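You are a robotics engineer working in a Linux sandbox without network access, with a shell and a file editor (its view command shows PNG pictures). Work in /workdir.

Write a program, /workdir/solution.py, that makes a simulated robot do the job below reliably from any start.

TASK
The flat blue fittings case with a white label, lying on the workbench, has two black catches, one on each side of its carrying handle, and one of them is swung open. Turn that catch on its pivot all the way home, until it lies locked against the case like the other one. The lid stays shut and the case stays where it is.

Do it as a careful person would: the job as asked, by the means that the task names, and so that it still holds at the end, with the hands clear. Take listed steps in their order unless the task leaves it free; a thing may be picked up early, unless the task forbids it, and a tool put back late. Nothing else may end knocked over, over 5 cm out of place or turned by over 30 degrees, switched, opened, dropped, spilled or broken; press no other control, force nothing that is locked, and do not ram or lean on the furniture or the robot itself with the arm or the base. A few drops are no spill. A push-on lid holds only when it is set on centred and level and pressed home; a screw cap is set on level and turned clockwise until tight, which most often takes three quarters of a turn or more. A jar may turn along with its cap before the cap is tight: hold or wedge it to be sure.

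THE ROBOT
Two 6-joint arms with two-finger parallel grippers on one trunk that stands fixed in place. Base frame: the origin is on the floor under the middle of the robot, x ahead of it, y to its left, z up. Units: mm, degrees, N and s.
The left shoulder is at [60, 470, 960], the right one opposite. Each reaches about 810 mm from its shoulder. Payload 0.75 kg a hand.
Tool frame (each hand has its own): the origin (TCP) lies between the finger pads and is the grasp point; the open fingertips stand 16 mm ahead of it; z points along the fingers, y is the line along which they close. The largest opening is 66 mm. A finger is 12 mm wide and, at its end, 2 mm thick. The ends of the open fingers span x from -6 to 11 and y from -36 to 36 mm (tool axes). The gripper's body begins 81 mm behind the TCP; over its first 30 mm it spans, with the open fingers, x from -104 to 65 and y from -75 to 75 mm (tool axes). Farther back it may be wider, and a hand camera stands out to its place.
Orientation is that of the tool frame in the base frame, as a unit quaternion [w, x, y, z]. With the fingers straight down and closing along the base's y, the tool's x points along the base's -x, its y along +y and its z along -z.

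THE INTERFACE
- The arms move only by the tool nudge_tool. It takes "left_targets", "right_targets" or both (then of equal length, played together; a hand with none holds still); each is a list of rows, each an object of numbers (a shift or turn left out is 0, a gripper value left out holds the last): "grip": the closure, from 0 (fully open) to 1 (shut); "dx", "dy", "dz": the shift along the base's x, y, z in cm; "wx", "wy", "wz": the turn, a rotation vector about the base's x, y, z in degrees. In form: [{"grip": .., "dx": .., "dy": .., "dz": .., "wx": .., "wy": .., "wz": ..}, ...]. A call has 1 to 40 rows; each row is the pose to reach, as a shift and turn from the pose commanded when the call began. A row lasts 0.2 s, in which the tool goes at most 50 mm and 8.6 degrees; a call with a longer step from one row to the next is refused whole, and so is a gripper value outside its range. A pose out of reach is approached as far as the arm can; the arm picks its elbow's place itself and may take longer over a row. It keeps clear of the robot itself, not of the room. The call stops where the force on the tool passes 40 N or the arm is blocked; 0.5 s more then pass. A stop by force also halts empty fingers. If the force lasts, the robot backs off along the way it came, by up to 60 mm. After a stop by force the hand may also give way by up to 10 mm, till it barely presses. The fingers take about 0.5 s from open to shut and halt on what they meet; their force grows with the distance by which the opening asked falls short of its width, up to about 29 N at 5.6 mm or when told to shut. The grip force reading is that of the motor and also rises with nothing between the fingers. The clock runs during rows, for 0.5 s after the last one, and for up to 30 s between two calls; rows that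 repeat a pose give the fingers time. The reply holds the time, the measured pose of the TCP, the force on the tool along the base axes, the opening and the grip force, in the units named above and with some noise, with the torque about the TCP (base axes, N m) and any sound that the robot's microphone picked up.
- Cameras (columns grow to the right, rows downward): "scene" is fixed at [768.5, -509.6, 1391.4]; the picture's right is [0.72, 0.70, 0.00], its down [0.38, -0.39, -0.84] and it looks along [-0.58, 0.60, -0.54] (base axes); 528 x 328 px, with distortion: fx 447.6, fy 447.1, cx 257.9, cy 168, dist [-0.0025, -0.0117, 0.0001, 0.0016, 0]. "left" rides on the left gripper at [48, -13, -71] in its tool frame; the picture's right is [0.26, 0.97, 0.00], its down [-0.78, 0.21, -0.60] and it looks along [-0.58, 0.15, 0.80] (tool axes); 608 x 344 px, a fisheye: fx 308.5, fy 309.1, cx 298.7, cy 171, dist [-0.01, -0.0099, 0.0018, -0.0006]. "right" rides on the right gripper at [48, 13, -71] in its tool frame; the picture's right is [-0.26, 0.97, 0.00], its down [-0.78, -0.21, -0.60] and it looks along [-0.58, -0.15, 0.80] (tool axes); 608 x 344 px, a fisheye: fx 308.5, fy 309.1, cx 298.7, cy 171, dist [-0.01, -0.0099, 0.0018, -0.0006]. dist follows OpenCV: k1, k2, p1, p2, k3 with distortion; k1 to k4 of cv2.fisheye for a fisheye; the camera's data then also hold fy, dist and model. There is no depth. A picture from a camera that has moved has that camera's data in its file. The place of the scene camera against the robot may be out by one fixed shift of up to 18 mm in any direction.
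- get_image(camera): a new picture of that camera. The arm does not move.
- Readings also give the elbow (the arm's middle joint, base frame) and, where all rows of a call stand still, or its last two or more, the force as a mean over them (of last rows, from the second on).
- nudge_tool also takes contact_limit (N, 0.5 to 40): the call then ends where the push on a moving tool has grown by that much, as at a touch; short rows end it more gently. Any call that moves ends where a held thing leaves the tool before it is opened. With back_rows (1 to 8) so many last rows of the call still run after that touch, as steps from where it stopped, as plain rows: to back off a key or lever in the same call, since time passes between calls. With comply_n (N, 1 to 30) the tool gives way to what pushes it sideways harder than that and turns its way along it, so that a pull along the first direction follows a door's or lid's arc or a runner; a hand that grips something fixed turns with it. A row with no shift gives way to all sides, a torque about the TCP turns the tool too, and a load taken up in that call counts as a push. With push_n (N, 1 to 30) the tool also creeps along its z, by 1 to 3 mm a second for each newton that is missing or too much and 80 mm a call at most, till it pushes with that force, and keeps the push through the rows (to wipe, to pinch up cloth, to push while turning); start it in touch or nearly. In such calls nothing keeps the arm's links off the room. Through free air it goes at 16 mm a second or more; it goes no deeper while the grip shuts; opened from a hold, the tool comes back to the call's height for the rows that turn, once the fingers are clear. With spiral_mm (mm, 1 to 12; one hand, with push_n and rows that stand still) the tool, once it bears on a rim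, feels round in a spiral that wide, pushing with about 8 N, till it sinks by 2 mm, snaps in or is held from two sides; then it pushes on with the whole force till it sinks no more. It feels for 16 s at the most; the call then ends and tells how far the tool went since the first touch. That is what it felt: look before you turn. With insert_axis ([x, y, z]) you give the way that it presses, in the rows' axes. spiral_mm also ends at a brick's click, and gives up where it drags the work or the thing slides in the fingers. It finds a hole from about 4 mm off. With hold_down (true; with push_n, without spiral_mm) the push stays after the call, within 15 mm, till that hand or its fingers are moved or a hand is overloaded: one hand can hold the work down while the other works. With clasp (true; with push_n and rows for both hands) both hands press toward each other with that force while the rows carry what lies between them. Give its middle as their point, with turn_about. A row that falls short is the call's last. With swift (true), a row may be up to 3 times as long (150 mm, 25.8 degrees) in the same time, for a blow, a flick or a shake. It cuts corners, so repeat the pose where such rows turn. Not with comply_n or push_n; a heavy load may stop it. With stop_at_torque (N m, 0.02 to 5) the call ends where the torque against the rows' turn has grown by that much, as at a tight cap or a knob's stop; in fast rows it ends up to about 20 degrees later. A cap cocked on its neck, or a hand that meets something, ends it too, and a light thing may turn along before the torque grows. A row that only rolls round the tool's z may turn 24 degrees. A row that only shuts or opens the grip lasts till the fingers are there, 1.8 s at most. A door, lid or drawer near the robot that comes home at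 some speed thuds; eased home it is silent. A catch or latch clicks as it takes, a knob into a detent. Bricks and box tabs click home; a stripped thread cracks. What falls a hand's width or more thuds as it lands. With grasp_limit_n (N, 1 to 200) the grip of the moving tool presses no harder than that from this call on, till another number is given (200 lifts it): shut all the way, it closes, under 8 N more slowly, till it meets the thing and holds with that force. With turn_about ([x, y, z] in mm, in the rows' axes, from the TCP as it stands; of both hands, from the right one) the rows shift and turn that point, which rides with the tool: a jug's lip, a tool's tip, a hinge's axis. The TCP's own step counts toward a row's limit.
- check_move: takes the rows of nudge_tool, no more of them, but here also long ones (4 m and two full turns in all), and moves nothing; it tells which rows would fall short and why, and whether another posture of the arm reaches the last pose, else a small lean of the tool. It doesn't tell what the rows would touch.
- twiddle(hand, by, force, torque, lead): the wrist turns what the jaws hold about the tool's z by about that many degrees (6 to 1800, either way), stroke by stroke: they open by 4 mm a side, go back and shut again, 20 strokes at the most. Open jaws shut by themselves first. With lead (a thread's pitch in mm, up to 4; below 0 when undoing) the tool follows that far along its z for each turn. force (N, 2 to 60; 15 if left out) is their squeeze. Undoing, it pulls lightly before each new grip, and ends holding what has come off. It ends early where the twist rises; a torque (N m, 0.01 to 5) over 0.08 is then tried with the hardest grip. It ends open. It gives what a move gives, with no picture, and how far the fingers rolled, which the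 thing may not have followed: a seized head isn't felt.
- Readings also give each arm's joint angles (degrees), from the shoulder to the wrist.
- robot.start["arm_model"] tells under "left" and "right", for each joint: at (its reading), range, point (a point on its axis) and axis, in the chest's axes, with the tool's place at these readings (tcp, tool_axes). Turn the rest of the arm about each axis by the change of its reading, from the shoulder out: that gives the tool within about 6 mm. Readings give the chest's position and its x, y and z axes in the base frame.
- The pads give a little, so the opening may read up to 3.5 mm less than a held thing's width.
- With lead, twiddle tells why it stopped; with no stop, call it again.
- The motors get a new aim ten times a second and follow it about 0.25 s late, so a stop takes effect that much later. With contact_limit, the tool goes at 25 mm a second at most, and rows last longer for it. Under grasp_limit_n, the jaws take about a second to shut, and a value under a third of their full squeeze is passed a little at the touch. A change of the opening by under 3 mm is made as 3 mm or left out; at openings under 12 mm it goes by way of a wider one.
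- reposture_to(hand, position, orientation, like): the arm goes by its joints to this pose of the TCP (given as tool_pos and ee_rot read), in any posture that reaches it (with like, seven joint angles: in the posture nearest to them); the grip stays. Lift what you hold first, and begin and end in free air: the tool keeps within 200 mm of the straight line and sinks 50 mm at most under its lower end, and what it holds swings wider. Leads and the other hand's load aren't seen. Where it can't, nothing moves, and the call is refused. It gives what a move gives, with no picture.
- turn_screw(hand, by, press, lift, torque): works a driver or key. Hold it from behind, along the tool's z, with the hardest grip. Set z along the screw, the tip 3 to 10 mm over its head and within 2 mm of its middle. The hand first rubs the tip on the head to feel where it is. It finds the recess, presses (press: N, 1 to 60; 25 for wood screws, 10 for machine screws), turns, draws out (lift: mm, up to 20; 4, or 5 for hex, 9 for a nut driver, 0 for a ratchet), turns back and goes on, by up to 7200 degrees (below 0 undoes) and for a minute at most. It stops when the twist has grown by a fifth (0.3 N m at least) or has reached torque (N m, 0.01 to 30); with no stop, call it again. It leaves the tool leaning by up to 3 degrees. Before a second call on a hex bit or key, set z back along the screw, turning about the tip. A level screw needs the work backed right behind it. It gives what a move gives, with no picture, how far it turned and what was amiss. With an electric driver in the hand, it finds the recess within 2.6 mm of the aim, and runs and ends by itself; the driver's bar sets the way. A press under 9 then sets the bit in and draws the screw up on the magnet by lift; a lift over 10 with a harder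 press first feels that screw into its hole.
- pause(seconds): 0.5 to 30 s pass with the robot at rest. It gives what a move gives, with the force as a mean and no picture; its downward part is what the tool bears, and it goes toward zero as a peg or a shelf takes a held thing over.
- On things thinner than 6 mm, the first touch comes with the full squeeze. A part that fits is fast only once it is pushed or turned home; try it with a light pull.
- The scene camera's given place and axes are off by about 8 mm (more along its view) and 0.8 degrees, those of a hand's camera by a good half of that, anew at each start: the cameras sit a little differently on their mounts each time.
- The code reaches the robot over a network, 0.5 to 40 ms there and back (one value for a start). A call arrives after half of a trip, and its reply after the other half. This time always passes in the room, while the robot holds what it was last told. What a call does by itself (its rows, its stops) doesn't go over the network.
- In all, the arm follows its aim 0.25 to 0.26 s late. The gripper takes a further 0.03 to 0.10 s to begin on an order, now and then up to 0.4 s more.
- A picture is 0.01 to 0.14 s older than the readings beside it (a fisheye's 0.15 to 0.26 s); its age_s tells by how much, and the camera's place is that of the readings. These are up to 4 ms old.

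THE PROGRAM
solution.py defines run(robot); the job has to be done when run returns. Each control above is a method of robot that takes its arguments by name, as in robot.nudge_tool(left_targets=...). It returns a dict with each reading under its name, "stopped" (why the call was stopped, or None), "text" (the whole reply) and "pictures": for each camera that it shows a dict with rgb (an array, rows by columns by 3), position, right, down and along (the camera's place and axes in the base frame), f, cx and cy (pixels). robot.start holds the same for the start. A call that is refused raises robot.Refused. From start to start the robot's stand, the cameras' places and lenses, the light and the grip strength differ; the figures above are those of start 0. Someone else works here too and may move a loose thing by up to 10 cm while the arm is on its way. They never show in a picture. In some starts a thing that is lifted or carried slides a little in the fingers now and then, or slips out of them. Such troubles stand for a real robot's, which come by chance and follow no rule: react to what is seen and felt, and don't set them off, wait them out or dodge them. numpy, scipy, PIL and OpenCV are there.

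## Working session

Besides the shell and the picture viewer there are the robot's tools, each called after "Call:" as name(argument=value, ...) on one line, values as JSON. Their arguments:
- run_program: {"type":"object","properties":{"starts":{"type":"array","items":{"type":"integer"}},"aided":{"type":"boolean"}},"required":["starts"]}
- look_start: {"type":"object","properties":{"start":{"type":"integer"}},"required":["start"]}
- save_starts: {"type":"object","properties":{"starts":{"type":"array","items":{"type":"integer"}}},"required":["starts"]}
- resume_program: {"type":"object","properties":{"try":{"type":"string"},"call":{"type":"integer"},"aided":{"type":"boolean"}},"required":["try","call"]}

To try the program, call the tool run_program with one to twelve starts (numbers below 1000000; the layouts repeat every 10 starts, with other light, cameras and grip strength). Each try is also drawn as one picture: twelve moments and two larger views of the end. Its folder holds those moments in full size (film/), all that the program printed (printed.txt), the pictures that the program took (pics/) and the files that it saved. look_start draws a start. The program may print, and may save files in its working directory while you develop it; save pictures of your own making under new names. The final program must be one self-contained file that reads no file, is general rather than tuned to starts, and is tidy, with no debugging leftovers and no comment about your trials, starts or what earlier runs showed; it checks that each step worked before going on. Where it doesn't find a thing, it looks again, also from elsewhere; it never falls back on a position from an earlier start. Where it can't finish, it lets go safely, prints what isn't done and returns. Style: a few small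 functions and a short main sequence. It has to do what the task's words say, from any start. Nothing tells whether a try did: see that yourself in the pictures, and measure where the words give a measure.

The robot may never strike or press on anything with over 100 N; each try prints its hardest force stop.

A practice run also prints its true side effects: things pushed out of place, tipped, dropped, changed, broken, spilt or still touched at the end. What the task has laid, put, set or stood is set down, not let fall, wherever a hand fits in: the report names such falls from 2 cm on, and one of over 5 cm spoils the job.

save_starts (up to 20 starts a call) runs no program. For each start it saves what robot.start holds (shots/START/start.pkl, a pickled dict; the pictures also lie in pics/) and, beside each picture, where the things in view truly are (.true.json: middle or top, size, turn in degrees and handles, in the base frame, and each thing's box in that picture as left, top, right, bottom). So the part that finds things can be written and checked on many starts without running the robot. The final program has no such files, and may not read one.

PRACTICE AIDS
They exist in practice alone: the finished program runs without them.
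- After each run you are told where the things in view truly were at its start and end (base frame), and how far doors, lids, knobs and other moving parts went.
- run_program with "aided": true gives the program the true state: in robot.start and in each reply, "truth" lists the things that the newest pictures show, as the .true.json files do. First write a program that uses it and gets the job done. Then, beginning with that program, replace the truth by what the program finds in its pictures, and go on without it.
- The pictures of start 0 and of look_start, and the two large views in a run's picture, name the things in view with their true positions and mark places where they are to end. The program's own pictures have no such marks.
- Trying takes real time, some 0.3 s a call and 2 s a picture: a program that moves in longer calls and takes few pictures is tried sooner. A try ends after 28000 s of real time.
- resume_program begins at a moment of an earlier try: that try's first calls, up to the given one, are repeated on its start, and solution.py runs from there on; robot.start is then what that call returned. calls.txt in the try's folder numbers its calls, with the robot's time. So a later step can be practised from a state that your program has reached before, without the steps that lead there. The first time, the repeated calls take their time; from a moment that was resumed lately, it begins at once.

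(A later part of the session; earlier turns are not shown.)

Call:
run_program(starts=[4,0], aided=true)

```text
start 4: the program ran to its end; ended at 40 s after 33 calls; force stops 1, the hardest at 40 N; side effects: none; picture: runs/021_start4/film.png
truly, at the start (base frame, mm): copper fittings case left catch middle [571.0, -50.0, 890.0], turned to 70.0 degrees (shut 0.0, open 70.0); copper fittings case right catch middle [588.0, -250.0, 913.0], turned to 0.0 degrees (shut 0.0, open 70.0); copper fittings case lid middle [708.0, -150.0, 923.0], turned to -0.0 degrees (shut 0.0, open 110.0); fittings case middle [687.0, -150.0, 887.0], turned -90.0 degrees; second clamp jaw middle [691.0, -387.0, 871.0], turned to -0.0 degrees (shut 0.0, open 36.0); aluminium foot block middle [650.0, 180.0, 870.0], turned -87.0 degrees; spring clamp middle [699.0, -416.0, 870.0], turned 2.0 degrees
truly, at the end (base frame, mm): copper fittings case left catch middle [589.0, -48.0, 912.0], turned to 5.5 degrees (shut 0.0, open 70.0); copper fittings case lid middle [710.0, -149.0, 923.0], turned to -0.0 degrees (shut 0.0, open 110.0); copper fittings case right catch middle [589.0, -248.0, 913.0], turned to 0.0 degrees (shut 0.0, open 70.0); fittings case middle [689.0, -149.0, 887.0], turned -91.0 degrees; aluminium foot block middle [650.0, 180.0, 870.0], turned -87.0 degrees; spring clamp middle [873.0, -20.0, 870.0], turned -85.0 degrees; second clamp jaw middle [691.0, -387.0, 871.0], turned to -0.0 degrees (shut 0.0, open 36.0); first clamp jaw middle [902.0, -11.0, 871.0], turned to -0.0 degrees (shut 0.0, open 36.0); spring clamp middle [699.0, -416.0, 870.0], turned 2.0 degrees; aluminium foot block middle [650.0, 300.0, 870.0], turned -89.0 degrees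; pillar drill switch middle [840.0, 220.0, 1174.0], turned to -0.0 degrees (shut 0.0, open 44.0); third clamp jaw middle [703.0, -480.0, 871.0], turned to -0.0 degrees (shut 0.0, open 36.0)
truly, parts that move: copper fittings case left catch turns from 0 (shut) to 70 (open) degrees: 70 at the start, 5.4 to 70 on the way, 5.5 at the end; copper fittings case right catch turns from 0 (shut) to 70 (open) degrees: 0 at the start, 0 to 0 on the way, 0 at the end; copper fittings case lid turns from 0 (shut) to 110 (open) degrees: -0 at the start, -0 to -0 on the way, -0 at the end; second clamp jaw turns from 0 (shut) to 36 (open) degrees: -0 at the start, -0 to -0 on the way, -0 at the end; first clamp jaw turns from 0 (shut) to 36 (open) degrees: -0 at the start, -0 to -0 on the way, -0 at the end; second top drawer slides from 0 (shut) to 315 (open) mm: 0 at the start, 0 to 0 on the way, 0 at the end; third clamp jaw turns from 0 (shut) to 36 (open) degrees: -0 at the start, -0 to -0 on the way, -0 at the end; vacuum pump switch turns from 0 (shut) to 44 (open) degrees: -0 at the start, -0 to -0 on the way, -0 at the end
swing_up  18.1 [-25.6 100.   66.9] rtz [-16  -3   4] w 0.0 20.0 tq 0.06 roll 1.0 | 5.5 ([689.0, -150.0], -90.0)  
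 36.4 [-1.2 86.7 71. ] rtz [ 4 -2 26] w 39.9 1.3 tq -0.11 roll 2.7 | 5.5 ([689.0, -149.0], -91.0) stopped in row 1 (right hand): t
Setback: the arm was stopped
Not done: the catch is not locked.

start 0: the program ran to its end; ended at 66 s after 49 calls; force stops 0; side effects: none; picture: runs/021_start0/film.png
truly, at the start (base frame, mm): copper fittings case left catch middle [521.0, -100.0, 890.0], turned to 70.0 degrees (shut 0.0, open 70.0); copper fittings case right catch middle [538.0, -300.0, 913.0], turned to 0.0 degrees (shut 0.0, open 70.0); copper fittings case lid middle [658.0, -200.0, 923.0], turned to -0.0 degrees (shut 0.0, open 110.0); fittings case middle [638.0, -200.0, 887.0], turned -90.0 degrees; second clamp jaw middle [641.0, -437.0, 871.0], turned to -0.0 degrees (shut 0.0, open 36.0); spring clamp middle [649.0, -466.0, 870.0], turned 2.0 degrees; aluminium foot block middle [600.0, 130.0, 870.0], turned -87.0 degrees; third clamp jaw middle [653.0, -529.0, 871.0], turned to -0.0 degrees (shut 0.0, open 36.0); spring clamp middle [657.0, -559.0, 870.0], turned -6.0 degrees; aluminium foot block middle [600.0, 250.0, 870.0], turned -89.0 degrees
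truly, at the end (base frame, mm): copper fittings case left catch middle [535.0, -100.0, 913.0], turned to 0.0 degrees (shut 0.0, open 70.0); copper fittings case lid middle [657.0, -200.0, 923.0], turned to -0.0 degrees (shut 0.0, open 110.0); fittings case middle [636.0, -200.0, 887.0], turned -90.0 degrees; aluminium foot block middle [600.0, 130.0, 870.0], turned -87.0 degrees; spring clamp middle [649.0, -466.0, 870.0], turned 2.0 degrees; spring clamp middle [823.0, -70.0, 870.0], turned -85.0 degrees; first clamp jaw middle [852.0, -60.0, 871.0], turned to -0.0 degrees (shut 0.0, open 36.0); aluminium foot block middle [600.0, 250.0, 870.0], turned -89.0 degrees
truly, parts that move: copper fittings case left catch turns from 0 (shut) to 70 (open) degrees: 70 at the start, -0 to 70 on the way, 0 at the end; copper fittings case right catch turns from 0 (shut) to 70 (open) degrees: 0 at the start, 0 to 0 on the way, 0 at the end; copper fittings case lid turns from 0 (shut) to 110 (open) degrees: -0 at the start, -0 to -0 on the way, -0 at the end; second clamp jaw turns from 0 (shut) to 36 (open) degrees: -0 at the start, -0 to -0 on the way, -0 at the end; third clamp jaw turns from 0 (shut) to 36 (open) degrees: -0 at the start, -0 to -0 on the way, -0 at the end; first clamp jaw turns from 0 (shut) to 36 (open) degrees: -0 at the start, -0 to -0 on the way, -0 at the end; second top drawer slides from 0 (shut) to 315 (open) mm: 0 at the start, 0 to 0 on the way, 0 at the end; vacuum pump switch turns from 0 (shut) to 44 (open) degrees: -0 at the start, -0 to -0 on the way, -0 at the end
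swing_up  18.0 [-23.5  99.4  67. ] rtz [-13  -2   5] w 0.0 21.8 tq 0.05 roll 0.6 | 5.5 ([638.0, -200.0], -90.0)  
 51.0 [-1.3 85.9 73.3] rtz [ 2 -3 27] w 35.6 17.4 tq -1.03 roll 2.8 | -0.0 ([638.0, -199.0], -90.0)  click
The catch is locked.
```

```bash
cd /workdir; for s in 4 0; do echo == $s; awk '/pinch_home/{p=1} /inspect/{p=0} p' runs/021_start$s/full.txt | tail -n +6| cut -c4-130; grep LOOK runs/021_start$s/full.txt | tail -1; done
```

```text
== 4
  32.5 [-4.1 88.6 69.1] rtz [-12   1  22] w 49.5 5.0 tq -0.50 roll 2.4 | 5.5 ([689.0, -149.0], -91.0)  
  33.2 [-3.4 87.4 69.7] rtz [-17   1  21] w 45.5 5.4 tq -0.40 roll 2.4 | 5.5 ([689.0, -149.0], -91.0)  
  34.1 [-2.1 86.6 69.7] rtz [ 2 -1 27] w 42.6 5.0 tq -0.46 roll 2.3 | 5.5 ([688.0, -149.0], -90.0)  
  35.1 [-1.1 86.1 70.2] rtz [-2 -1 25] w 39.9 6.7 tq -0.46 roll 2.5 | 5.4 ([688.0, -149.0], -90.0)  
  36.4 [-1.2 86.7 71. ] rtz [ 4 -2 26] w 39.9 1.3 tq -0.11 roll 2.7 | 5.5 ([689.0, -149.0], -91.0) stopped in row 1 (right hand
_go
  37.4 [-1.1 86.5 70.9] rtz [1 0 0] w 48.5 0.0 tq -0.08 roll -0.2 | 5.5 ([689.0, -149.0], -91.0)  
  38.9 [  0.9  87.2 145.5] rtz [-22   2 -10] w 48.5 0.1 tq -0.00 roll -0.1 | 5.5 ([689.0, -149.0], -91.0)  
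  40.0 [-35.9  67.9 157.9] rtz [28 -1  5] w 48.5 0.1 tq 0.01 roll -0.4 | 5.5 ([689.0, -149.0], -91.0)  
  LOOK [([5.5, 0], 0.74), ([0, 0], 0.58)] tip [-19.8  72.7  78.5] diff [-0.7 -0.3  0.5] true 5.5
== 0
  32.3 [-4.4 88.2 69.7] rtz [ 5  0 27] w 49.9 6.1 tq -0.56 roll 2.5 | 5.5 ([640.0, -198.0], -91.0)  
  33.0 [-3.5 87.3 70.2] rtz [ 5 -1 28] w 46.3 6.9 tq -0.57 roll 2.7 | 5.5 ([640.0, -198.0], -91.0)  
  34.0 [-2.9 86.5 70.9] rtz [ 0 -1 25] w 42.9 6.7 tq -0.51 roll 2.5 | 5.5 ([639.0, -199.0], -90.0)  
  35.0 [-1.7 85.8 71.1] rtz [12 -3 30] w 39.5 8.1 tq -0.53 roll 2.6 | 5.4 ([639.0, -199.0], -90.0)  
  40.5 [-1.8 85.5 71.2] rtz [ 1 -2 26] w 38.7 14.3 tq -0.61 roll 2.6 | 4.9 ([638.0, -199.0], -90.0)  
  46.0 [-2.  85.3 71.3] rtz [11 -2 31] w 37.2 24.0 tq -0.74 roll 2.9 | 4.0 ([638.0, -199.0], -90.0)  
  46.8 [-2.  85.3 71.4] rtz [ 7 -3 31] w 37.2 24.1 tq -0.99 roll 2.9 | 4.0 ([638.0, -199.0], -90.0)  
  47.5 [-1.8 85.4 71.4] rtz [ 8 -3 32] w 36.9 23.2 tq -1.15 roll 3.9 | 3.7 ([638.0, -199.0], -90.0)  
  48.2 [-1.8 85.6 71.6] rtz [ 7 -4 32] w 36.9 24.0 tq -1.25 roll 4.2 | 3.6 ([638.0, -199.0], -90.0)  
  49.0 [-2.  85.6 72.1] rtz [-6 -3 27] w 37.2 24.3 tq -1.26 roll 4.2 | 3.6 ([638.0, -199.0], -90.0)  
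  49.7 [-2.1 85.8 72.4] rtz [ 9 -4 32] w 37.2 24.5 tq -1.33 roll 4.2 | 3.4 ([638.0, -199.0], -90.0)  
  51.0 [-1.3 85.9 73.3] rtz [ 2 -3 27] w 35.6 17.4 tq -1.03 roll 2.8 | -0.0 ([638.0, -199.0], -90.0)  click
  51.9 [-1.7 84.9 72.3] rtz [ 4 -2 33] w 33.3 11.0 tq -0.24 roll 10.0 | -0.0 ([638.0, -199.0], -90.0)  
_go
  52.8 [-6.4 87.8 69.7] rtz [-3 -1 32] w 49.1 2.4 tq -0.33 roll 1.6 | 0.0 ([640.0, -199.0], -91.0)  
  54.8 [ -8.4  88.  122.9] rtz [14  0 -3] w 48.4 0.1 tq -0.03 roll 1.6 | 0.0 ([636.0, -200.0], -90.0)  
  55.9 [-44.6  67.4 153.4] rtz [21 -3  2] w 48.4 0.0 tq -0.01 roll -0.1 | 0.0 ([636.0, -200.0], -90.0)  
  LOOK [([5.5, 0], 0.62), ([0, 0], 0.77)] tip [-21.5  71.4  82.8] diff [-2.8 -1.7  3. ] true 0.0
```

```bash
cd /workdir; ls; ls dev runs | head -80; cat dev/v2.py
```

```text
dev
pics
runs
shots
solution.py
start0
dev:
a.png
arm.py
b.png
ba.py
core.py
ex1.py
ex10.py
ex11.py
ex12.py
ex2.py
ex3.py
ex4.py
ex5.py
ex6.py
ex7.py
ex8.py
ex9.py
fing.py
fing2.py
fing3.py
hand.py
hook.py
idf.py
lib.py
m2.py
po.py
po2.py
sheet.py
show.py
st.py
t1.py
t2.py
v2.py
vis.py

runs:
002_start1
003_start0
004_start0
005_start0
006_start4
007_start4
008_start4
009_start4
010_start4
011_start4
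012_start4
013_start4
014_start4
015_start5
016_start5
017_start4
018_start0
019_start0
019_start3
020_start0
020_start4
021_start0
021_start4
"""Turns the open catch of the blue fittings case home with the right hand.

The hand's camera finds the case by fitting a model of it to the picture. The shut
fingers swing the catch up from below. The case is too light to push against, so the
last degrees are a pinch: one pad bears down on the lid, the other presses the catch.

Case frame (mm): origin on the bench under the middle of the front face, x into the
case, y to the left, z up. A catch is named by the sign of its y.
"""
from itertools import product

import cv2
import numpy as np
from scipy.ndimage import map_coordinates
from scipy.optimize import least_squares
from scipy.spatial.transform import Rotation

BLUE, BLACK = 1, 2
LID_TOP = 70.4
PIVOT = np.array([-4.0, 100, 30])
LOCKED, AJAR, OPEN = 0, 5.5, 70  # angles of a catch; ajar, it rests against its detent

TIP = np.array([0, 0, 15.5])  # between the fingertips, in the tool frame
FINGER = np.array([[18.5, 53.4, -29], [9.1, 34.7, 15.9], [9.1, 33, 15.9], [-0.6, 33, 15.3], [-18.8, 37.9, -36]])
KNUCKLE = np.array([[18, 36, -29], [18.5, 54, -29], [26, 36, -43], [26, 62, -43],
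                    [22, 38, -62], [22, 70, -62], [-19, 38, -36], [-25, 38, -62]])
STIFFNESS = np.array([170, 200, 1, 230, 25, 70, 15])  # of the joints, N m per radian
PINCH_WIDTH = 48
HOLD = 24  # N on the lid, as read
LOOKOUTS = (-200, 0), (-150, 15), (-300, -15), (-200, 0), (-100, 30)  # y of the hand and its azimuth

CUBE = np.array(list(product((-1, 1), repeat=3)))
BALL = np.array([v / np.linalg.norm(v) for v in product((-1, 0, 1), repeat=3) if any(v)])


class Setback(Exception):
    """A step did not work out."""


# ---- The model of the case: convex parts, each a colour and its corners

def turn(rotvec):
    return Rotation.from_rotvec(rotvec, degrees=True).as_matrix()


def block(low, high, radius=0):
    low, high = np.array(low), np.array(high)
    corners = (low + high) / 2 + CUBE * ((high - low) / 2 - radius)
    return (corners[:, None] + radius * BALL).reshape(-1, 3)


def case_parts(angles):
    parts = [(BLUE, block([0, -150, 0], [228, 150, 55], 7)), (BLUE, block([1, -152.5, 56], [227, 152.5, LID_TOP], 7))]
    handle = np.array([[-3, 45, 28.4], [-25, 45, 28.4], [-32, 42, 28.4], [-34.7, 35, 28.4]])
    handle = np.vstack([handle, handle[::-1] * [1, -1, 1]])
    for a, b in zip(handle, handle[1:]):
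        parts.append((BLACK, np.minimum(np.vstack([a + 6 * BALL, b + 6 * BALL]), [0, np.inf, np.inf])))
    catch = block([-10.3, -18, -2], [-7, 18, 44]), block([-7, -18, 33], [0, 18, 37]), block([-3, -18, -3], [3, 18, 3], 1)
    for side, angle in angles.items():
        parts += [(BLACK, corners @ turn([0, -angle, 0]).T + PIVOT * [1, side, 1]) for corners in catch]
    return parts


# ---- Seeing. A pose (R, t) takes a model's points into the camera's frame.

def camera_axes(pic):
    return np.array([pic['right'], pic['down'], pic['along']], float).T


def sample(image, uv, order=1, beyond=0):
    return map_coordinates(image, [uv[..., 1], uv[..., 0]], order=order, cval=beyond)


class View:
    """A picture of the hand's fisheye camera, with the fingers masked out."""

    def __init__(self, pic, mount_axes, mount, grip):
        self.pic = pic
        rgb = pic['rgb'].astype(np.float32)
        self.blue = cv2.GaussianBlur(rgb[..., 2] - rgb[..., 0], (0, 0), 0.8)
        shapes = np.vstack([FINGER, KNUCKLE[:1]]), KNUCKLE
        fingers = [(BLACK, (v - [0, 33 * grip, 0]) * [1, side, 1]) for v in shapes for side in (1, -1)]
        self.hidden = cv2.dilate(self.draw(fingers, mount_axes.T, -mount @ mount_axes)[0], np.ones((11, 11)))
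        self.vote = np.clip((self.blue - 20) / 20, -1, 1) * (self.hidden == 0)

    def project(self, points):
        radius = np.hypot(points[..., 0], points[..., 1]) + 1e-9
        angle = np.arctan2(radius, points[..., 2])
        scale = angle * np.polyval([*self.pic['dist'][::-1], 1], angle ** 2) / radius
        return points[..., :2] * scale[..., None] * [self.pic['f'], self.pic['fy']] + [self.pic['cx'], self.pic['cy']]

    def normals(self, points, along):
        step = self.project(points + 0.01 * along) - self.project(points)
        return step[:, ::-1] * [1, -1] / (np.linalg.norm(step, axis=1)[:, None] + 1e-12)

    def draw(self, parts, R, t):
        """Returns the painted parts and their outlines: colours, model points and outward normals."""
        labels, outlines = np.zeros(self.blue.shape, np.uint8), []
        for colour, corners in parts:
            seen = corners @ R.T + t
            flat = Rotation.align_vectors([[0, 0, 1]], [seen.mean(0)])[0].apply(seen)
            flat = flat[:, :2] / np.maximum(flat[:, 2:], 1)
            hull = cv2.convexHull(flat.astype(np.float32), returnPoints=False)[:, 0]
            counts = np.minimum(100 * np.linalg.norm(flat[np.roll(hull, -1)] - flat[hull], axis=1) + 1, 150).astype(int)
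            rim = np.vstack([np.linspace(corners[i], corners[j], n, endpoint=False)
                             for i, j, n in zip(hull, np.roll(hull, -1), counts)])
            cv2.fillPoly(labels, [np.round(16 * self.project(rim @ R.T + t)).astype(np.int32)], colour, shift=4)
            step = np.roll(rim, -1, 0) - rim
            rim = rim + step / 2
            outlines.append((np.full(len(rim), colour), rim, self.normals(rim @ R.T + t, step @ R.T)))
        return labels, [np.concatenate(column) for column in zip(*outlines)]

    def slide(self, parts, R, t, far=70):
        """Shifts the model across the picture to where it best covers the blue; returns the score and t."""
        labels, (_, rim, _) = self.draw(parts, R, t)
        pattern = np.where(labels == BLUE, 1.0, -1.0 * (cv2.dilate(labels, np.ones((25, 25))) > 0))
        scores = cv2.matchTemplate(np.pad(self.vote, far), pattern.astype(np.float32), cv2.TM_CCORR)
        _, score, _, at = cv2.minMaxLoc(scores)
        rim = rim @ R.T + t
        middle = np.median(rim[sample(self.hidden, self.project(rim), 0, 1) == 0], axis=0)
        du, dv = (np.array(at) - far) / self.pic['f']
        return score, t + np.cross([-dv, du, 0], middle)

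    def match_edges(self, parts, R, t, reach):
        """Pairs the model's visible edges with steps in blueness up to reach pixels away."""
        labels, (colour, rim, normal) = self.draw(parts, R, t)
        uv = self.project(rim @ R.T + t)
        inside, outside = sample(labels, uv - 1.8 * normal, 0, 9), sample(labels, uv + 2.2 * normal, 0, 9)
        visible = (inside == colour) & (outside < colour) & (sample(self.hidden, uv, 0, 1) == 0)
        rim, uv, normal, outside = rim[visible], uv[visible], normal[visible], outside[visible]
        offsets = np.arange(-reach - 1, reach + 1.1, 0.5)
        profile = sample(self.blue, uv[:, None] + offsets[:, None] * normal[:, None], beyond=np.nan)
        rise = np.nan_to_num(profile[:, 4:] - profile[:, :-4]) * np.where(outside == BLUE, 1, -1)[:, None]
        at, top = rise.argmax(1), rise.max(1)
        weight = np.maximum(rise - 0.6 * top[:, None], 0) * (abs(np.arange(rise.shape[1]) - at[:, None]) <= 4)
        offset = weight @ offsets[2:-2] / (weight.sum(1) + 1e-9)
        found = (top > 6) & (at > 0) & (at < rise.shape[1] - 1)
        return rim[found], (uv + offset[:, None] * normal)[found], normal[found], len(rim)

    def fit(self, parts, R, t, reaches=(14, 10, 6, 4, 3, 3)):
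        """Returns the share of the model's edges that fit the picture, and the refined pose."""
        for reach in reaches:
            rim, uv, normal, total = self.match_edges(parts, R, t, reach)

            def misfit(x):
                gaps = self.project(rim @ (R @ turn(x[:3])).T + t + x[3:]) - uv
                return np.r_[(gaps * normal).sum(1), 0.5 * x[:3], 0.1 * x[3:]]

            best = least_squares(misfit, np.zeros(6), loss='cauchy', f_scale=reach / 4)
            R, t = R @ turn(best.x[:3]), t + best.x[3:]
        return (abs(best.fun[:-6]) < 1.2).sum() / max(total, 150), R, t

    def search(self):
        """Finds a rough pose of the case, lying level, on the picture's largest patch of blue."""
        at = cv2.minMaxLoc(cv2.GaussianBlur(np.maximum(self.vote, 0), (0, 0), 25))[3]
        du, dv = (np.array(at) - [self.pic['cx'], self.pic['cy']]) / self.pic['f']
        ray, parts, guesses = turn(np.degrees([-dv, du, 0]))[:, 2], case_parts({}), []
        for yaw, distance in product(range(-36, 37, 12), np.geomspace(280, 800, 10)):
            R = camera_axes(self.pic).T @ turn([0, 0, yaw])
            guesses.append((*self.slide(parts, R, distance * ray - R @ [100, 0, 50]), R))
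        _, t, R = max(guesses, key=lambda guess: guess[0])
        return R, t
```

```bash
cd /workdir; cat dev/m2.py; cat dev/hook.py
```

```text
def find_mount(views, mount_axes, mount):
    """Finds where the camera really sits in the tool frame, from the outline of the open fingers."""
    edges = [(FINGER[i] * [1, side, 1], FINGER[i + 1] * [1, side, 1], n)
             for i, n in ((0, 20), (2, 10), (3, 20)) for side in (1, -1)]
    rim = np.vstack([np.linspace(a, b, n) for a, b, n in edges])
    along = np.vstack([np.tile(b - a, (n, 1)) for a, b, n in edges])
    smooth = [cv2.GaussianBlur(np.sqrt(view.pic['rgb'].astype(np.float32)), (0, 0), 1) for view in views]
    slopes = [np.stack([cv2.Sobel(image, -1, 1, 0), cv2.Sobel(image, -1, 0, 1)], -1) for image in smooth]
    for step, span in ((1.25, 10), (0.25, 6)):
        normal = views[0].normals((rim - mount) @ mount_axes, along @ mount_axes)
        places = mount + step * np.array(list(product(range(-span, span + 1), repeat=3)))
        uv = np.round(views[0].project((rim - places[:, None]) @ mount_axes)).astype(int)
        u, v = np.moveaxis(np.clip(uv, 0, np.array(smooth[0].shape[1::-1]) - 1), -1, 0)
        edge = np.array([np.linalg.norm((slope[v, u] * normal[:, None]).sum(-1), axis=-1) for slope in slopes])
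        mount = places[(edge / (edge + 3)).mean((0, 2)).argmax()]
    return mount


# ---- The hand

def pointing(azimuth, pitch):
    """Tool axes with the fingers pitched down, the camera under them and the jaws level."""
    return turn([0, 0, azimuth]) @ turn([0, pitch - 90, 0]) @ np.diag([-1, 1, -1])


def rows_to(shift, rotvec, grip, step=25):
    count = int(max(np.linalg.norm(shift) / step, np.linalg.norm(rotvec) / 7)) + 1
    keys = 'dx', 'dy', 'dz', 'wx', 'wy', 'wz'
    return [dict(zip(keys, (np.r_[shift, rotvec] / [10, 10, 10, 1, 1, 1] * k / count).tolist()), grip=float(grip))
            for k in range(1, count + 1)]


class Hand:
    """The right hand. Its readings drift with posture, so each look sets the case anew among them."""

    def __init__(self, robot):
        self.robot, self.grip, self.clicked = robot, 0, False
        self.read(robot.start)
        self.aim, self.aim_axes = self.tip, self.axes
        pic = robot.start['pictures']['right']
        self.mount_axes = self.axes.T @ camera_axes(pic)
        self.mount = self.axes.T @ (pic['position'] - self.tip) + TIP
        self.open_views = []

    def read(self, reply):
        self.reply = reply
        self.axes = Rotation.from_quat(np.roll(reply['right_ee_rot'], -1)).as_matrix()
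        self.tip = reply['right_tool_pos'] + self.axes @ TIP
        self.force = np.array(reply.get('right_mean force', reply['right_wrist_force']))
        self.clicked |= 'click' in str(reply.get('heard'))

    def move(self, tip, axes, grip=None, step=25, rest=1):
        """Commands a pose of the fingertips in the base frame."""
        grip = self.grip if grip is None else grip
        shift = (tip - axes @ TIP) - (self.aim - self.aim_axes @ TIP)
        rows = rows_to(shift, Rotation.from_matrix(axes @ self.aim_axes.T).as_rotvec(degrees=True), grip, step)
        self.read(self.robot.nudge_tool(right_targets=rows + rows[-1:] * rest))
        self.aim, self.aim_axes, self.grip = np.array(tip), axes, grip
        if self.reply['stopped']:
            self.aim, self.aim_axes = self.tip, self.axes
            raise Setback('the arm was stopped')

    def go(self, point, axes, **how):
        """Commands a pose of the fingertips in the case's frame."""
        self.move(self.origin + self.frame @ point, self.frame @ axes, **how)

    def steer(self, point, advance=True):
        """Corrects the fingertips toward a point of the case, sideways by the wrist, which lags least."""
        error, ahead = self.origin + self.frame @ point - self.tip, self.axes[:, 2]
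        if not advance:
            error -= error @ ahead * ahead
        if np.linalg.norm(error) > 1.5:
            self.move(self.aim + error, turn(np.degrees(np.cross(ahead, error) / 215)) @ self.aim_axes, step=8)

    def joints(self):
        """Returns the axis of each joint and a point on it, in the base frame."""
        model, axes, points = self.robot.start['arm_model']['right'], [], []
        R, t = np.transpose(self.reply['chest axes']), np.array(self.reply['chest position'])
        for axis, point, at, angle in zip(model['axis'], model['point'], model['at'], self.reply['right_joint angles']):
            axes.append(R @ axis)
            points.append(R @ point + t)
            swing = turn(axes[-1] * (angle - at))
            R, t = swing @ R, swing @ (t - points[-1]) + points[-1]
        return np.array(axes), np.array(points)

    def press(self, down=0, right=0):
        """Presses harder by so many newtons, by winding up the soft joints, and eases any strain along the arm."""
        axes, points = self.joints()
        out = (self.tip - points[0]) * [1, 1, 0]
        out /= np.linalg.norm(out)
        force = [0, 0, -down] + right * np.cross(out, [0, 0, 1]) + 0.5 * (self.force @ out) * out
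        levers = np.cross(axes, self.tip - points)
        wind = levers @ force / 1000 / STIFFNESS
        self.move(self.aim + wind @ levers, turn(np.degrees(wind @ axes)) @ self.aim_axes, step=4, rest=2)

    def open_to(self, width):
        self.move(self.aim, self.aim_axes, grip=1 - width / 66, rest=0)

    def view(self):
        pic = self.robot.get_image(camera='right')['pictures']['right']
        view = View(pic, self.mount_axes, self.mount, self.grip)
        if self.grip == 0 and len(self.open_views) < 3:
            self.open_views.append(view)
            if len(self.open_views) == 3:
                self.mount = find_mount(self.open_views, self.mount_axes, self.mount)
        return view

    def look(self, *options, search=False):
        """Locates the case in a new picture; returns the option (angles of the catches) that fits best."""
        view = self.view()
        camera, tip_seen = camera_axes(view.pic), (TIP - self.mount) @ self.mount_axes
        R, t = view.search() if search else (camera.T @ self.frame, tip_seen + (self.origin - self.tip) @ camera)
        fits = []
        for angles in options:
            parts = case_parts(angles)
            fits.append((*view.fit(parts, R, view.slide(parts, R, t)[1]), angles))
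        share, R, t, angles = max(fits, key=lambda fit: fit[0])
        if share < 0.55 or (camera @ R)[2, 2] < np.cos(np.radians(12)):
            raise Setback('the case is not where it was expected')
        self.frame, self.origin = camera @ R, self.tip + camera @ (t - tip_seen)
        return angles


# ---- The steps

def catches(side, *angles):
    return [{side: angle, -side: LOCKED} for angle in angles]


def find_case(hand, lookout):
    """Searches for the case from a lookout, then faces its front."""
    y, azimuth = lookout
    hand.move([340, y, 1100], pointing(azimuth, 82), grip=0)
    hand.look({}, search=True)
    hand.go([-170, 20, 130], pointing(5, 38))


def find_open_catch(hand):
    angles = hand.look(*catches(1, OPEN, LOCKED), *catches(-1, OPEN))
    if OPEN not in angles.values():
        raise Setback('no open catch is to be seen')
    return max(angles, key=angles.get)


def swing_up(hand, side):
    """Slips the shut fingertips under the open catch and lifts it along its arc."""
    pivot = PIVOT * [1, side, 1]
    hand.go(pivot + [-90, -8, 25], pointing(5, 25))
    hand.look(*catches(side, OPEN))
    hand.go(pivot + [-70, -4, 8], pointing(5, 25), grip=1)
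    for _ in range(2):
        hand.steer(pivot + [-62, -3, 2])
    hand.look(*catches(side, OPEN))
    for point in [-50, -1, -4], [-39, 0, -8], [-39, 0, -8]:
        hand.steer(pivot + point)
    for point in [-37, 0, 6], [-30, 0, 20], [-21, 0, 32], [-17, 0, 37]:
        hand.steer(pivot + point, advance=False)


def pinch_pose(side):
    """The fingertips' place and axes with one pad on the lid behind the catch and the other in front of it."""
    axes = pointing(45, 50) @ turn([0, 0, -24])
    pad = np.array([6, -PINCH_WIDTH / 2, 16])
    return [16, side * PIVOT[1] - 25, LID_TOP] - axes @ (pad - TIP), axes


def inspect(hand, side):
    """Returns the angle of the catch, seen edge-on from just above it."""
    place, axes = pinch_pose(side)
    hand.go(place + [-70, -60, 55], pointing(15, 45))
    hand.go(place + [-45, -45, 28], axes, grip=1 - PINCH_WIDTH / 66)
    if hand.look(*catches(side, AJAR, 30, OPEN))[side] > AJAR:
        return OPEN
    hand.go(place + [-12, -12, 14], axes)
    return hand.look(*catches(side, AJAR, LOCKED))[side]


def pinch_home(hand, side):
    """Bears down on the lid with one pad and closes the other on the catch until it clicks."""
    place, axes = pinch_pose(side)
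    hand.clicked = False
    hand.go(place + [1, 1, 3], axes, step=8)
    hand.go(place + [1, 1, -8], axes, step=4)
    for _ in range(6):
        if hand.force[2] < HOLD - 3:
            hand.press(down=min(5, HOLD - hand.force[2]))
    if hand.force[2] < HOLD - 6 or np.abs((hand.tip - hand.origin) @ hand.frame - place).max() > 8:
        raise Setback('the finger did not come down on the lid')
    for width in np.arange(PINCH_WIDTH - 4, 25, -3.5):
        if not hand.clicked and hand.reply['right_width'] < width + 10:
            hand.open_to(width)
    held = hand.aim_axes
    for roll in np.arange(1.5, 10, 1.5):
        if not hand.clicked:
            hand.move(hand.aim, held @ turn([0, 0, roll]), rest=0)
    hand.move(hand.aim, held, rest=0)


def let_go(hand):
    """Opens the pinch, then takes the load off the lid and lifts the hand clear."""
    if 0 < hand.grip < 1:
        hand.open_to(PINCH_WIDTH)
    hand.move(hand.tip + [0, 0, 80], hand.axes)
    hand.move(hand.aim + [-40, -20, 20], hand.aim_axes)


def run(robot):
    robot.nudge_tool(left_targets=rows_to([-30, 80, 30], [0, 0, 0], 0))
    hand, side = Hand(robot), None
    for lookout in LOOKOUTS:
        try:
            find_case(hand, lookout)
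            if side is None:
                side = find_open_catch(hand)
                swing_up(hand, side)
            elif hand.look(*catches(side, AJAR, OPEN))[side] == OPEN:
                swing_up(hand, side)
            if inspect(hand, side) == OPEN:
                raise Setback('the catch did not swing up')
            pinch_home(hand, side)
            let_go(hand)
            if inspect(hand, side) != LOCKED:
                raise Setback('the catch did not lock')
            let_go(hand)
            print('The catch is locked.')
            return
        except Setback as why:
            print('Setback:', why)
            let_go(hand)
    print('Not done: the catch is not locked.')


import pickle
np.set_printoptions(precision=1, suppress=True)
LOG = []; VERBOSE = [False]
def thing(r, name):
    for t in r.get('truth', []):
        if t['name'].endswith(name): return t
def state(s):
    r = s.reply; k = thing(r, 'fittings case'); c = thing(r, 'left catch')
    out = (s.tip - [60, -470, 0]) * [1, 1, 0]; out /= np.linalg.norm(out)
    return '%5.1f %s rtz %s w %s %s | %s %s %s %s' % (r['time'], ((s.tip - s.origin) @ s.frame).round(1) if hasattr(s, 'frame') else '', np.round([s.force @ out, np.cross(out, s.force)[2], s.force[2]]).astype(int), r['right_width'], '%s tq %.2f roll %.1f' % (r['right_grasp_force'], r['right_ft_torque'] @ s.axes[:, 2], Rotation.from_matrix(s.axes.T @ getattr(s, 'aim_axes', s.axes)).as_rotvec(degrees=True)[2]), c and c['now'], k and (k['centre'][:2], k['yaw']), r['stopped'] or '', r.get('heard', ''))
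_read = Hand.read
def read(s, r):
    _read(s, r); print('   ', state(s), file=FULL, flush=True)
    if r.get('stopped') or r.get('heard'): print(state(s)[:130])
Hand.read = read
FULL = open('full.txt', 'w')
_fit = View.fit; FITS = []
def fit(v, parts, R, t, *a):
    out = _fit(v, parts, R, t, *a); FITS.append((v, out)); return out
View.fit = fit
_look = Hand.look
def look(s, *o, **k):
    FITS.clear(); before = ((s.tip - s.origin) @ s.frame) if hasattr(s, 'frame') else np.zeros(3); old = getattr(s, 'frame', None), getattr(s, 'origin', None)
    try: return _look(s, *o, **k)
    finally:
        now = ((s.tip - s.origin) @ s.frame) if hasattr(s, 'frame') else np.zeros(3); c = thing(s.reply, 'left catch')
        print('  LOOK', [(list(a.values()), round(float(f[1][0]), 2)) for a, f in zip(o, FITS)], 'tip', now.round(1), 'diff', (now - before).round(1), 'true', c and c['now'], file=FULL, flush=True)
        LOG.append(dict(pic=FITS[0][0].pic, options=o, mount=s.mount, mount_axes=s.mount_axes, grip=s.grip, tip=s.tip, old=old, best=max(FITS, key=lambda f: f[1][0])[1], true=c and c['now']))
        pickle.dump(LOG, open('log.pkl', 'wb'))
Hand.look = look
def _wrap(f):
    def g(hand, *a):
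        print(f.__name__, file=FULL); out = f(hand, *a)
        if f.__name__ in ('swing_up',): print(f.__name__, state(hand))
        return out
    return g
swing_up, pinch_home, inspect, let_go = map(_wrap, (swing_up, pinch_home, inspect, let_go))
```

```bash
cd /workdir; for r in 021_start0 021_start4; do echo == $r; awk '/pinch_home/{p=1} /inspect/{p=0} p' runs/$r/full.txt | cut -c1-170; done; ls runs/021_start0 runs/021_start0/film; cat runs/021_start0/printed.txt; tail -3 runs/021_start0/calls.txt
```

```text
== 021_start0
pinch_home
     25.3 [-6.6 86.2 71.3] rtz [-18   1   0] w 47.8 0.1 tq -0.07 roll 0.0 | 5.5 ([639.0, -199.0], -90.0)  
     26.7 [-3.7 88.8 71.2] rtz [-10   0  10] w 47.8 0.1 tq -0.10 roll 0.0 | 5.5 ([640.0, -199.0], -91.0)  
     28.6 [-3.6 88.8 70.6] rtz [-6  0 16] w 48.6 1.8 tq -0.27 roll 1.1 | 5.5 ([640.0, -198.0], -91.0)  
     30.5 [-4.3 88.5 69.9] rtz [-2  0 20] w 49.4 4.7 tq -0.39 roll 2.3 | 5.5 ([640.0, -198.0], -91.0)  
     32.3 [-4.4 88.2 69.7] rtz [ 5  0 27] w 49.9 6.1 tq -0.56 roll 2.5 | 5.5 ([640.0, -198.0], -91.0)  
     33.0 [-3.5 87.3 70.2] rtz [ 5 -1 28] w 46.3 6.9 tq -0.57 roll 2.7 | 5.5 ([640.0, -198.0], -91.0)  
     34.0 [-2.9 86.5 70.9] rtz [ 0 -1 25] w 42.9 6.7 tq -0.51 roll 2.5 | 5.5 ([639.0, -199.0], -90.0)  
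     35.0 [-1.7 85.8 71.1] rtz [12 -3 30] w 39.5 8.1 tq -0.53 roll 2.6 | 5.4 ([639.0, -199.0], -90.0)  
     40.5 [-1.8 85.5 71.2] rtz [ 1 -2 26] w 38.7 14.3 tq -0.61 roll 2.6 | 4.9 ([638.0, -199.0], -90.0)  
     46.0 [-2.  85.3 71.3] rtz [11 -2 31] w 37.2 24.0 tq -0.74 roll 2.9 | 4.0 ([638.0, -199.0], -90.0)  
     46.8 [-2.  85.3 71.4] rtz [ 7 -3 31] w 37.2 24.1 tq -0.99 roll 2.9 | 4.0 ([638.0, -199.0], -90.0)  
     47.5 [-1.8 85.4 71.4] rtz [ 8 -3 32] w 36.9 23.2 tq -1.15 roll 3.9 | 3.7 ([638.0, -199.0], -90.0)  
     48.2 [-1.8 85.6 71.6] rtz [ 7 -4 32] w 36.9 24.0 tq -1.25 roll 4.2 | 3.6 ([638.0, -199.0], -90.0)  
     49.0 [-2.  85.6 72.1] rtz [-6 -3 27] w 37.2 24.3 tq -1.26 roll 4.2 | 3.6 ([638.0, -199.0], -90.0)  
     49.7 [-2.1 85.8 72.4] rtz [ 9 -4 32] w 37.2 24.5 tq -1.33 roll 4.2 | 3.4 ([638.0, -199.0], -90.0)  
     51.0 [-1.3 85.9 73.3] rtz [ 2 -3 27] w 35.6 17.4 tq -1.03 roll 2.8 | -0.0 ([638.0, -199.0], -90.0)  click
     51.9 [-1.7 84.9 72.3] rtz [ 4 -2 33] w 33.3 11.0 tq -0.24 roll 10.0 | -0.0 ([638.0, -199.0], -90.0)  
let_go
     52.8 [-6.4 87.8 69.7] rtz [-3 -1 32] w 49.1 2.4 tq -0.33 roll 1.6 | 0.0 ([640.0, -199.0], -91.0)  
     54.8 [ -8.4  88.  122.9] rtz [14  0 -3] w 48.4 0.1 tq -0.03 roll 1.6 | 0.0 ([636.0, -200.0], -90.0)  
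     55.9 [-44.6  67.4 153.4] rtz [21 -3  2] w 48.4 0.0 tq -0.01 roll -0.1 | 0.0 ([636.0, -200.0], -90.0)  
== 021_start4
pinch_home
     25.3 [-5.3 86.5 71. ] rtz [-27   1  -2] w 47.5 0.6 tq 0.03 roll 0.3 | 5.5 ([689.0, -149.0], -91.0)  
     26.7 [-3.1 88.9 70.7] rtz [ 5 -1 10] w 47.5 0.0 tq -0.09 roll 0.1 | 5.5 ([689.0, -149.0], -91.0)  
     28.4 [-2.9 89.  70. ] rtz [-15   0  12] w 47.9 0.5 tq -0.05 roll 0.7 | 5.5 ([690.0, -149.0], -91.0)  
     30.5 [-3.6 88.9 69.4] rtz [-3  0 19] w 49.2 4.5 tq -0.30 roll 1.8 | 5.5 ([690.0, -149.0], -91.0)  
     32.5 [-4.1 88.6 69.1] rtz [-12   1  22] w 49.5 5.0 tq -0.50 roll 2.4 | 5.5 ([689.0, -149.0], -91.0)  
     33.2 [-3.4 87.4 69.7] rtz [-17   1  21] w 45.5 5.4 tq -0.40 roll 2.4 | 5.5 ([689.0, -149.0], -91.0)  
     34.1 [-2.1 86.6 69.7] rtz [ 2 -1 27] w 42.6 5.0 tq -0.46 roll 2.3 | 5.5 ([688.0, -149.0], -90.0)  
     35.1 [-1.1 86.1 70.2] rtz [-2 -1 25] w 39.9 6.7 tq -0.46 roll 2.5 | 5.4 ([688.0, -149.0], -90.0)  
     36.4 [-1.2 86.7 71. ] rtz [ 4 -2 26] w 39.9 1.3 tq -0.11 roll 2.7 | 5.5 ([689.0, -149.0], -91.0) stopped in row 1 (right hand): the force on the tool passed its limi
let_go
     37.4 [-1.1 86.5 70.9] rtz [1 0 0] w 48.5 0.0 tq -0.08 roll -0.2 | 5.5 ([689.0, -149.0], -91.0)  
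     38.9 [  0.9  87.2 145.5] rtz [-22   2 -10] w 48.5 0.1 tq -0.00 roll -0.1 | 5.5 ([689.0, -149.0], -91.0)  
     40.0 [-35.9  67.9 157.9] rtz [28 -1  5] w 48.5 0.1 tq 0.01 roll -0.4 | 5.5 ([689.0, -149.0], -91.0)  
runs/021_start0:
calls.txt
film
film.png
full.txt
log.pkl
pics
printed.txt
solution.py

runs/021_start0/film:
00_0s.png
01_6s.png
02_11s.png
03_17s.png
04_22s.png
05_29s.png
06_40s.png
07_46s.png
08_52s.png
09_58s.png
10_64s.png
11_66s.png
swing_up  18.0 [-23.5  99.4  67. ] rtz [-13  -2   5] w 0.0 21.8 tq 0.05 roll 0.6 | 5.5 ([638.0, -200.0], -90.0)  
 51.0 [-1.3 85.9 73.3] rtz [ 2 -3 27] w 35.6 17.4 tq -1.03 roll 2.8 | -0.0 ([638.0, -199.0], -90.0)  click
The catch is locked.
47 62.9 s nudge_tool
48 64.5 s nudge_tool
49 65.6 s nudge_tool
```

```bash
cd /workdir; cat dev/po2.py; cat dev/arm.py; cat dev/show.py; nproc
```

```text
import sys; sys.path.insert(0,'dev')
from po import *
def pinch(az,p,i,flip):
    z = pointing(az, p)[:, 2]; psi = np.radians(az) - np.arccos(np.tan(np.radians(i)) * np.tan(np.radians(p)))
    c = np.r_[np.cos(np.radians(i)) * np.array([np.cos(psi), np.sin(psi)]), np.sin(np.radians(i))]
    R=np.c_[np.cross(z, c), -c, z]
    return (R*[-1,-1,1] if flip else R), c, np.degrees(psi)
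m=am['right']
def solve(O,tip,R,q): 
    q=ik(m,q,np.array(O)+tip-15.5*R[:,2],R); p1,_,J=fk(m,q); r=(p1-m['point'][0])*[1,1,0]; r/=np.linalg.norm(r)
    Ji=np.linalg.inv(J.T)[:3]
    return q, abs(Ji.T@r)@[.0,2.03,1.15,0,0,0], abs(Ji[2])@[.0,2.03,1.15,0,0,0]
q,f,_=solve([600,-150,860],[-43,100,22],pointing(5,25),[38,35,0,75,-60,30,60]); print('lift B (seen 18.5)',round(f,1))
q,f,_=solve([550,-200,860],[-5,98,74],pinch(55,52,10,0)[0],[38,35,0,75,20,30,-40]); print('pinch A (seen 20)',round(f,1))
for az,p,i,fl in ((55,52,10,0),(45,50,15,0),(42,50,20,0),(45,48,18,0),(50,42,12,1),(50,38,12,1),(55,35,12,1),(60,35,10,1),(60,30,10,1),(65,30,10,1),(70,25,10,1)):
    R,c,psi=pinch(az,p,i,fl); xd=R[:,0]*(-1 if fl else 1)
    s='%s psi %.0f peq %.0f'%((az,p,i,fl),psi,np.degrees(np.arctan2(-R[2,2],-xd[2])))
    for O in ([600,-150,860],[550,-200,860]):
        q,f,v=solve(O,[-3,100,71],R,[38,35,0,75,20,30,130 if fl else -40]); s+=' | q456 %s fr %.0f v %.0f'%(q[4:],f,v)
    print(s,'block',np.array([-3,100,71])-97*R[:,2]-104*R[:,0])
import pickle, numpy as np
from scipy.spatial.transform import Rotation as Ro
J6=[0,1,3,4,5,6]
def fk(m,q):
    "q in degrees (7); returns tcp, R, jacobian (6x6, m and rad)"
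    R=np.eye(3); t=np.zeros(3); ax=[];pt=[]
    for i in J6:
        a=R@np.array(m['axis'][i]); p=R@np.array(m['point'][i])+t
        ax.append(a);pt.append(p)
        Q=Ro.from_rotvec(a/np.linalg.norm(a)*(q[i]-m['at'][i]),degrees=True).as_matrix()
        R=Q@R; t=Q@(t-p)+p
    tcp=R@np.array(m['tcp'])+t; T=R@np.array(m['tool_axes']).T
    J=np.array([np.r_[np.cross(a,tcp-p)/1000,a] for a,p in zip(ax,pt)]).T
    return tcp+[0,0,960],T,J
def ik(m,q,p,R):
    q=np.array(q,float)
    for _ in range(30):
        p0,R0,J=fk(m,q)
        e=np.r_[(p-p0)/1000,Ro.from_matrix(R@R0.T).as_rotvec()]
        q[J6]+=np.degrees(np.clip(np.linalg.solve(J.T@J+1e-6*np.eye(6),J.T@e),-.2,.2))
    return q
if __name__=='__main__':
    import sys
    np.set_printoptions(precision=2,suppress=True,linewidth=200)
    M=pickle.load(open(sys.argv[1]+'/moves.pkl','rb')); am=pickle.load(open('shots/%s/start.pkl'%sys.argv[1].split('start')[1],'rb'))['arm_model']
    for r in M:
        s=r['side']; m=am[s]; q=np.array(r[s+'_joint angles'])
        p,R,J=fk(m,q)
        pm=np.array(r[s+'_tool_pos']); Rm=Ro.from_quat(np.roll(r[s+'_ee_rot'],-1)).as_matrix()
        qm=ik(m,q,pm,Rm); qc=ik(m,q,r['cp'],r['cR'])
        tau=-J.T@np.r_[r[s+'_wrist_force'],r[s+'_ft_torque']]
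        print(s[0],r['time'],'fkerr',(p-pm).round(1),'q',qm[J6],'dq',(qc-qm)[J6],'tau',tau)
import sys,pickle,cv2,numpy as np
out=[]
for run,i in zip(sys.argv[1::2],sys.argv[2::2]):
    if run.startswith('shots'): im=pickle.load(open(run+'/start.pkl','rb'))['pictures'][i]['rgb']
    else: im=pickle.load(open(run+'/log.pkl','rb'))[int(i)]['pic']['rgb']
    out.append(im[::-1,::-1,::-1])
while len(out)%2: out.append(out[0]*0)
cv2.imwrite('dev/a.png',np.vstack([np.hstack(out[i:i+2]) for i in range(0,len(out),2)]))
2
```

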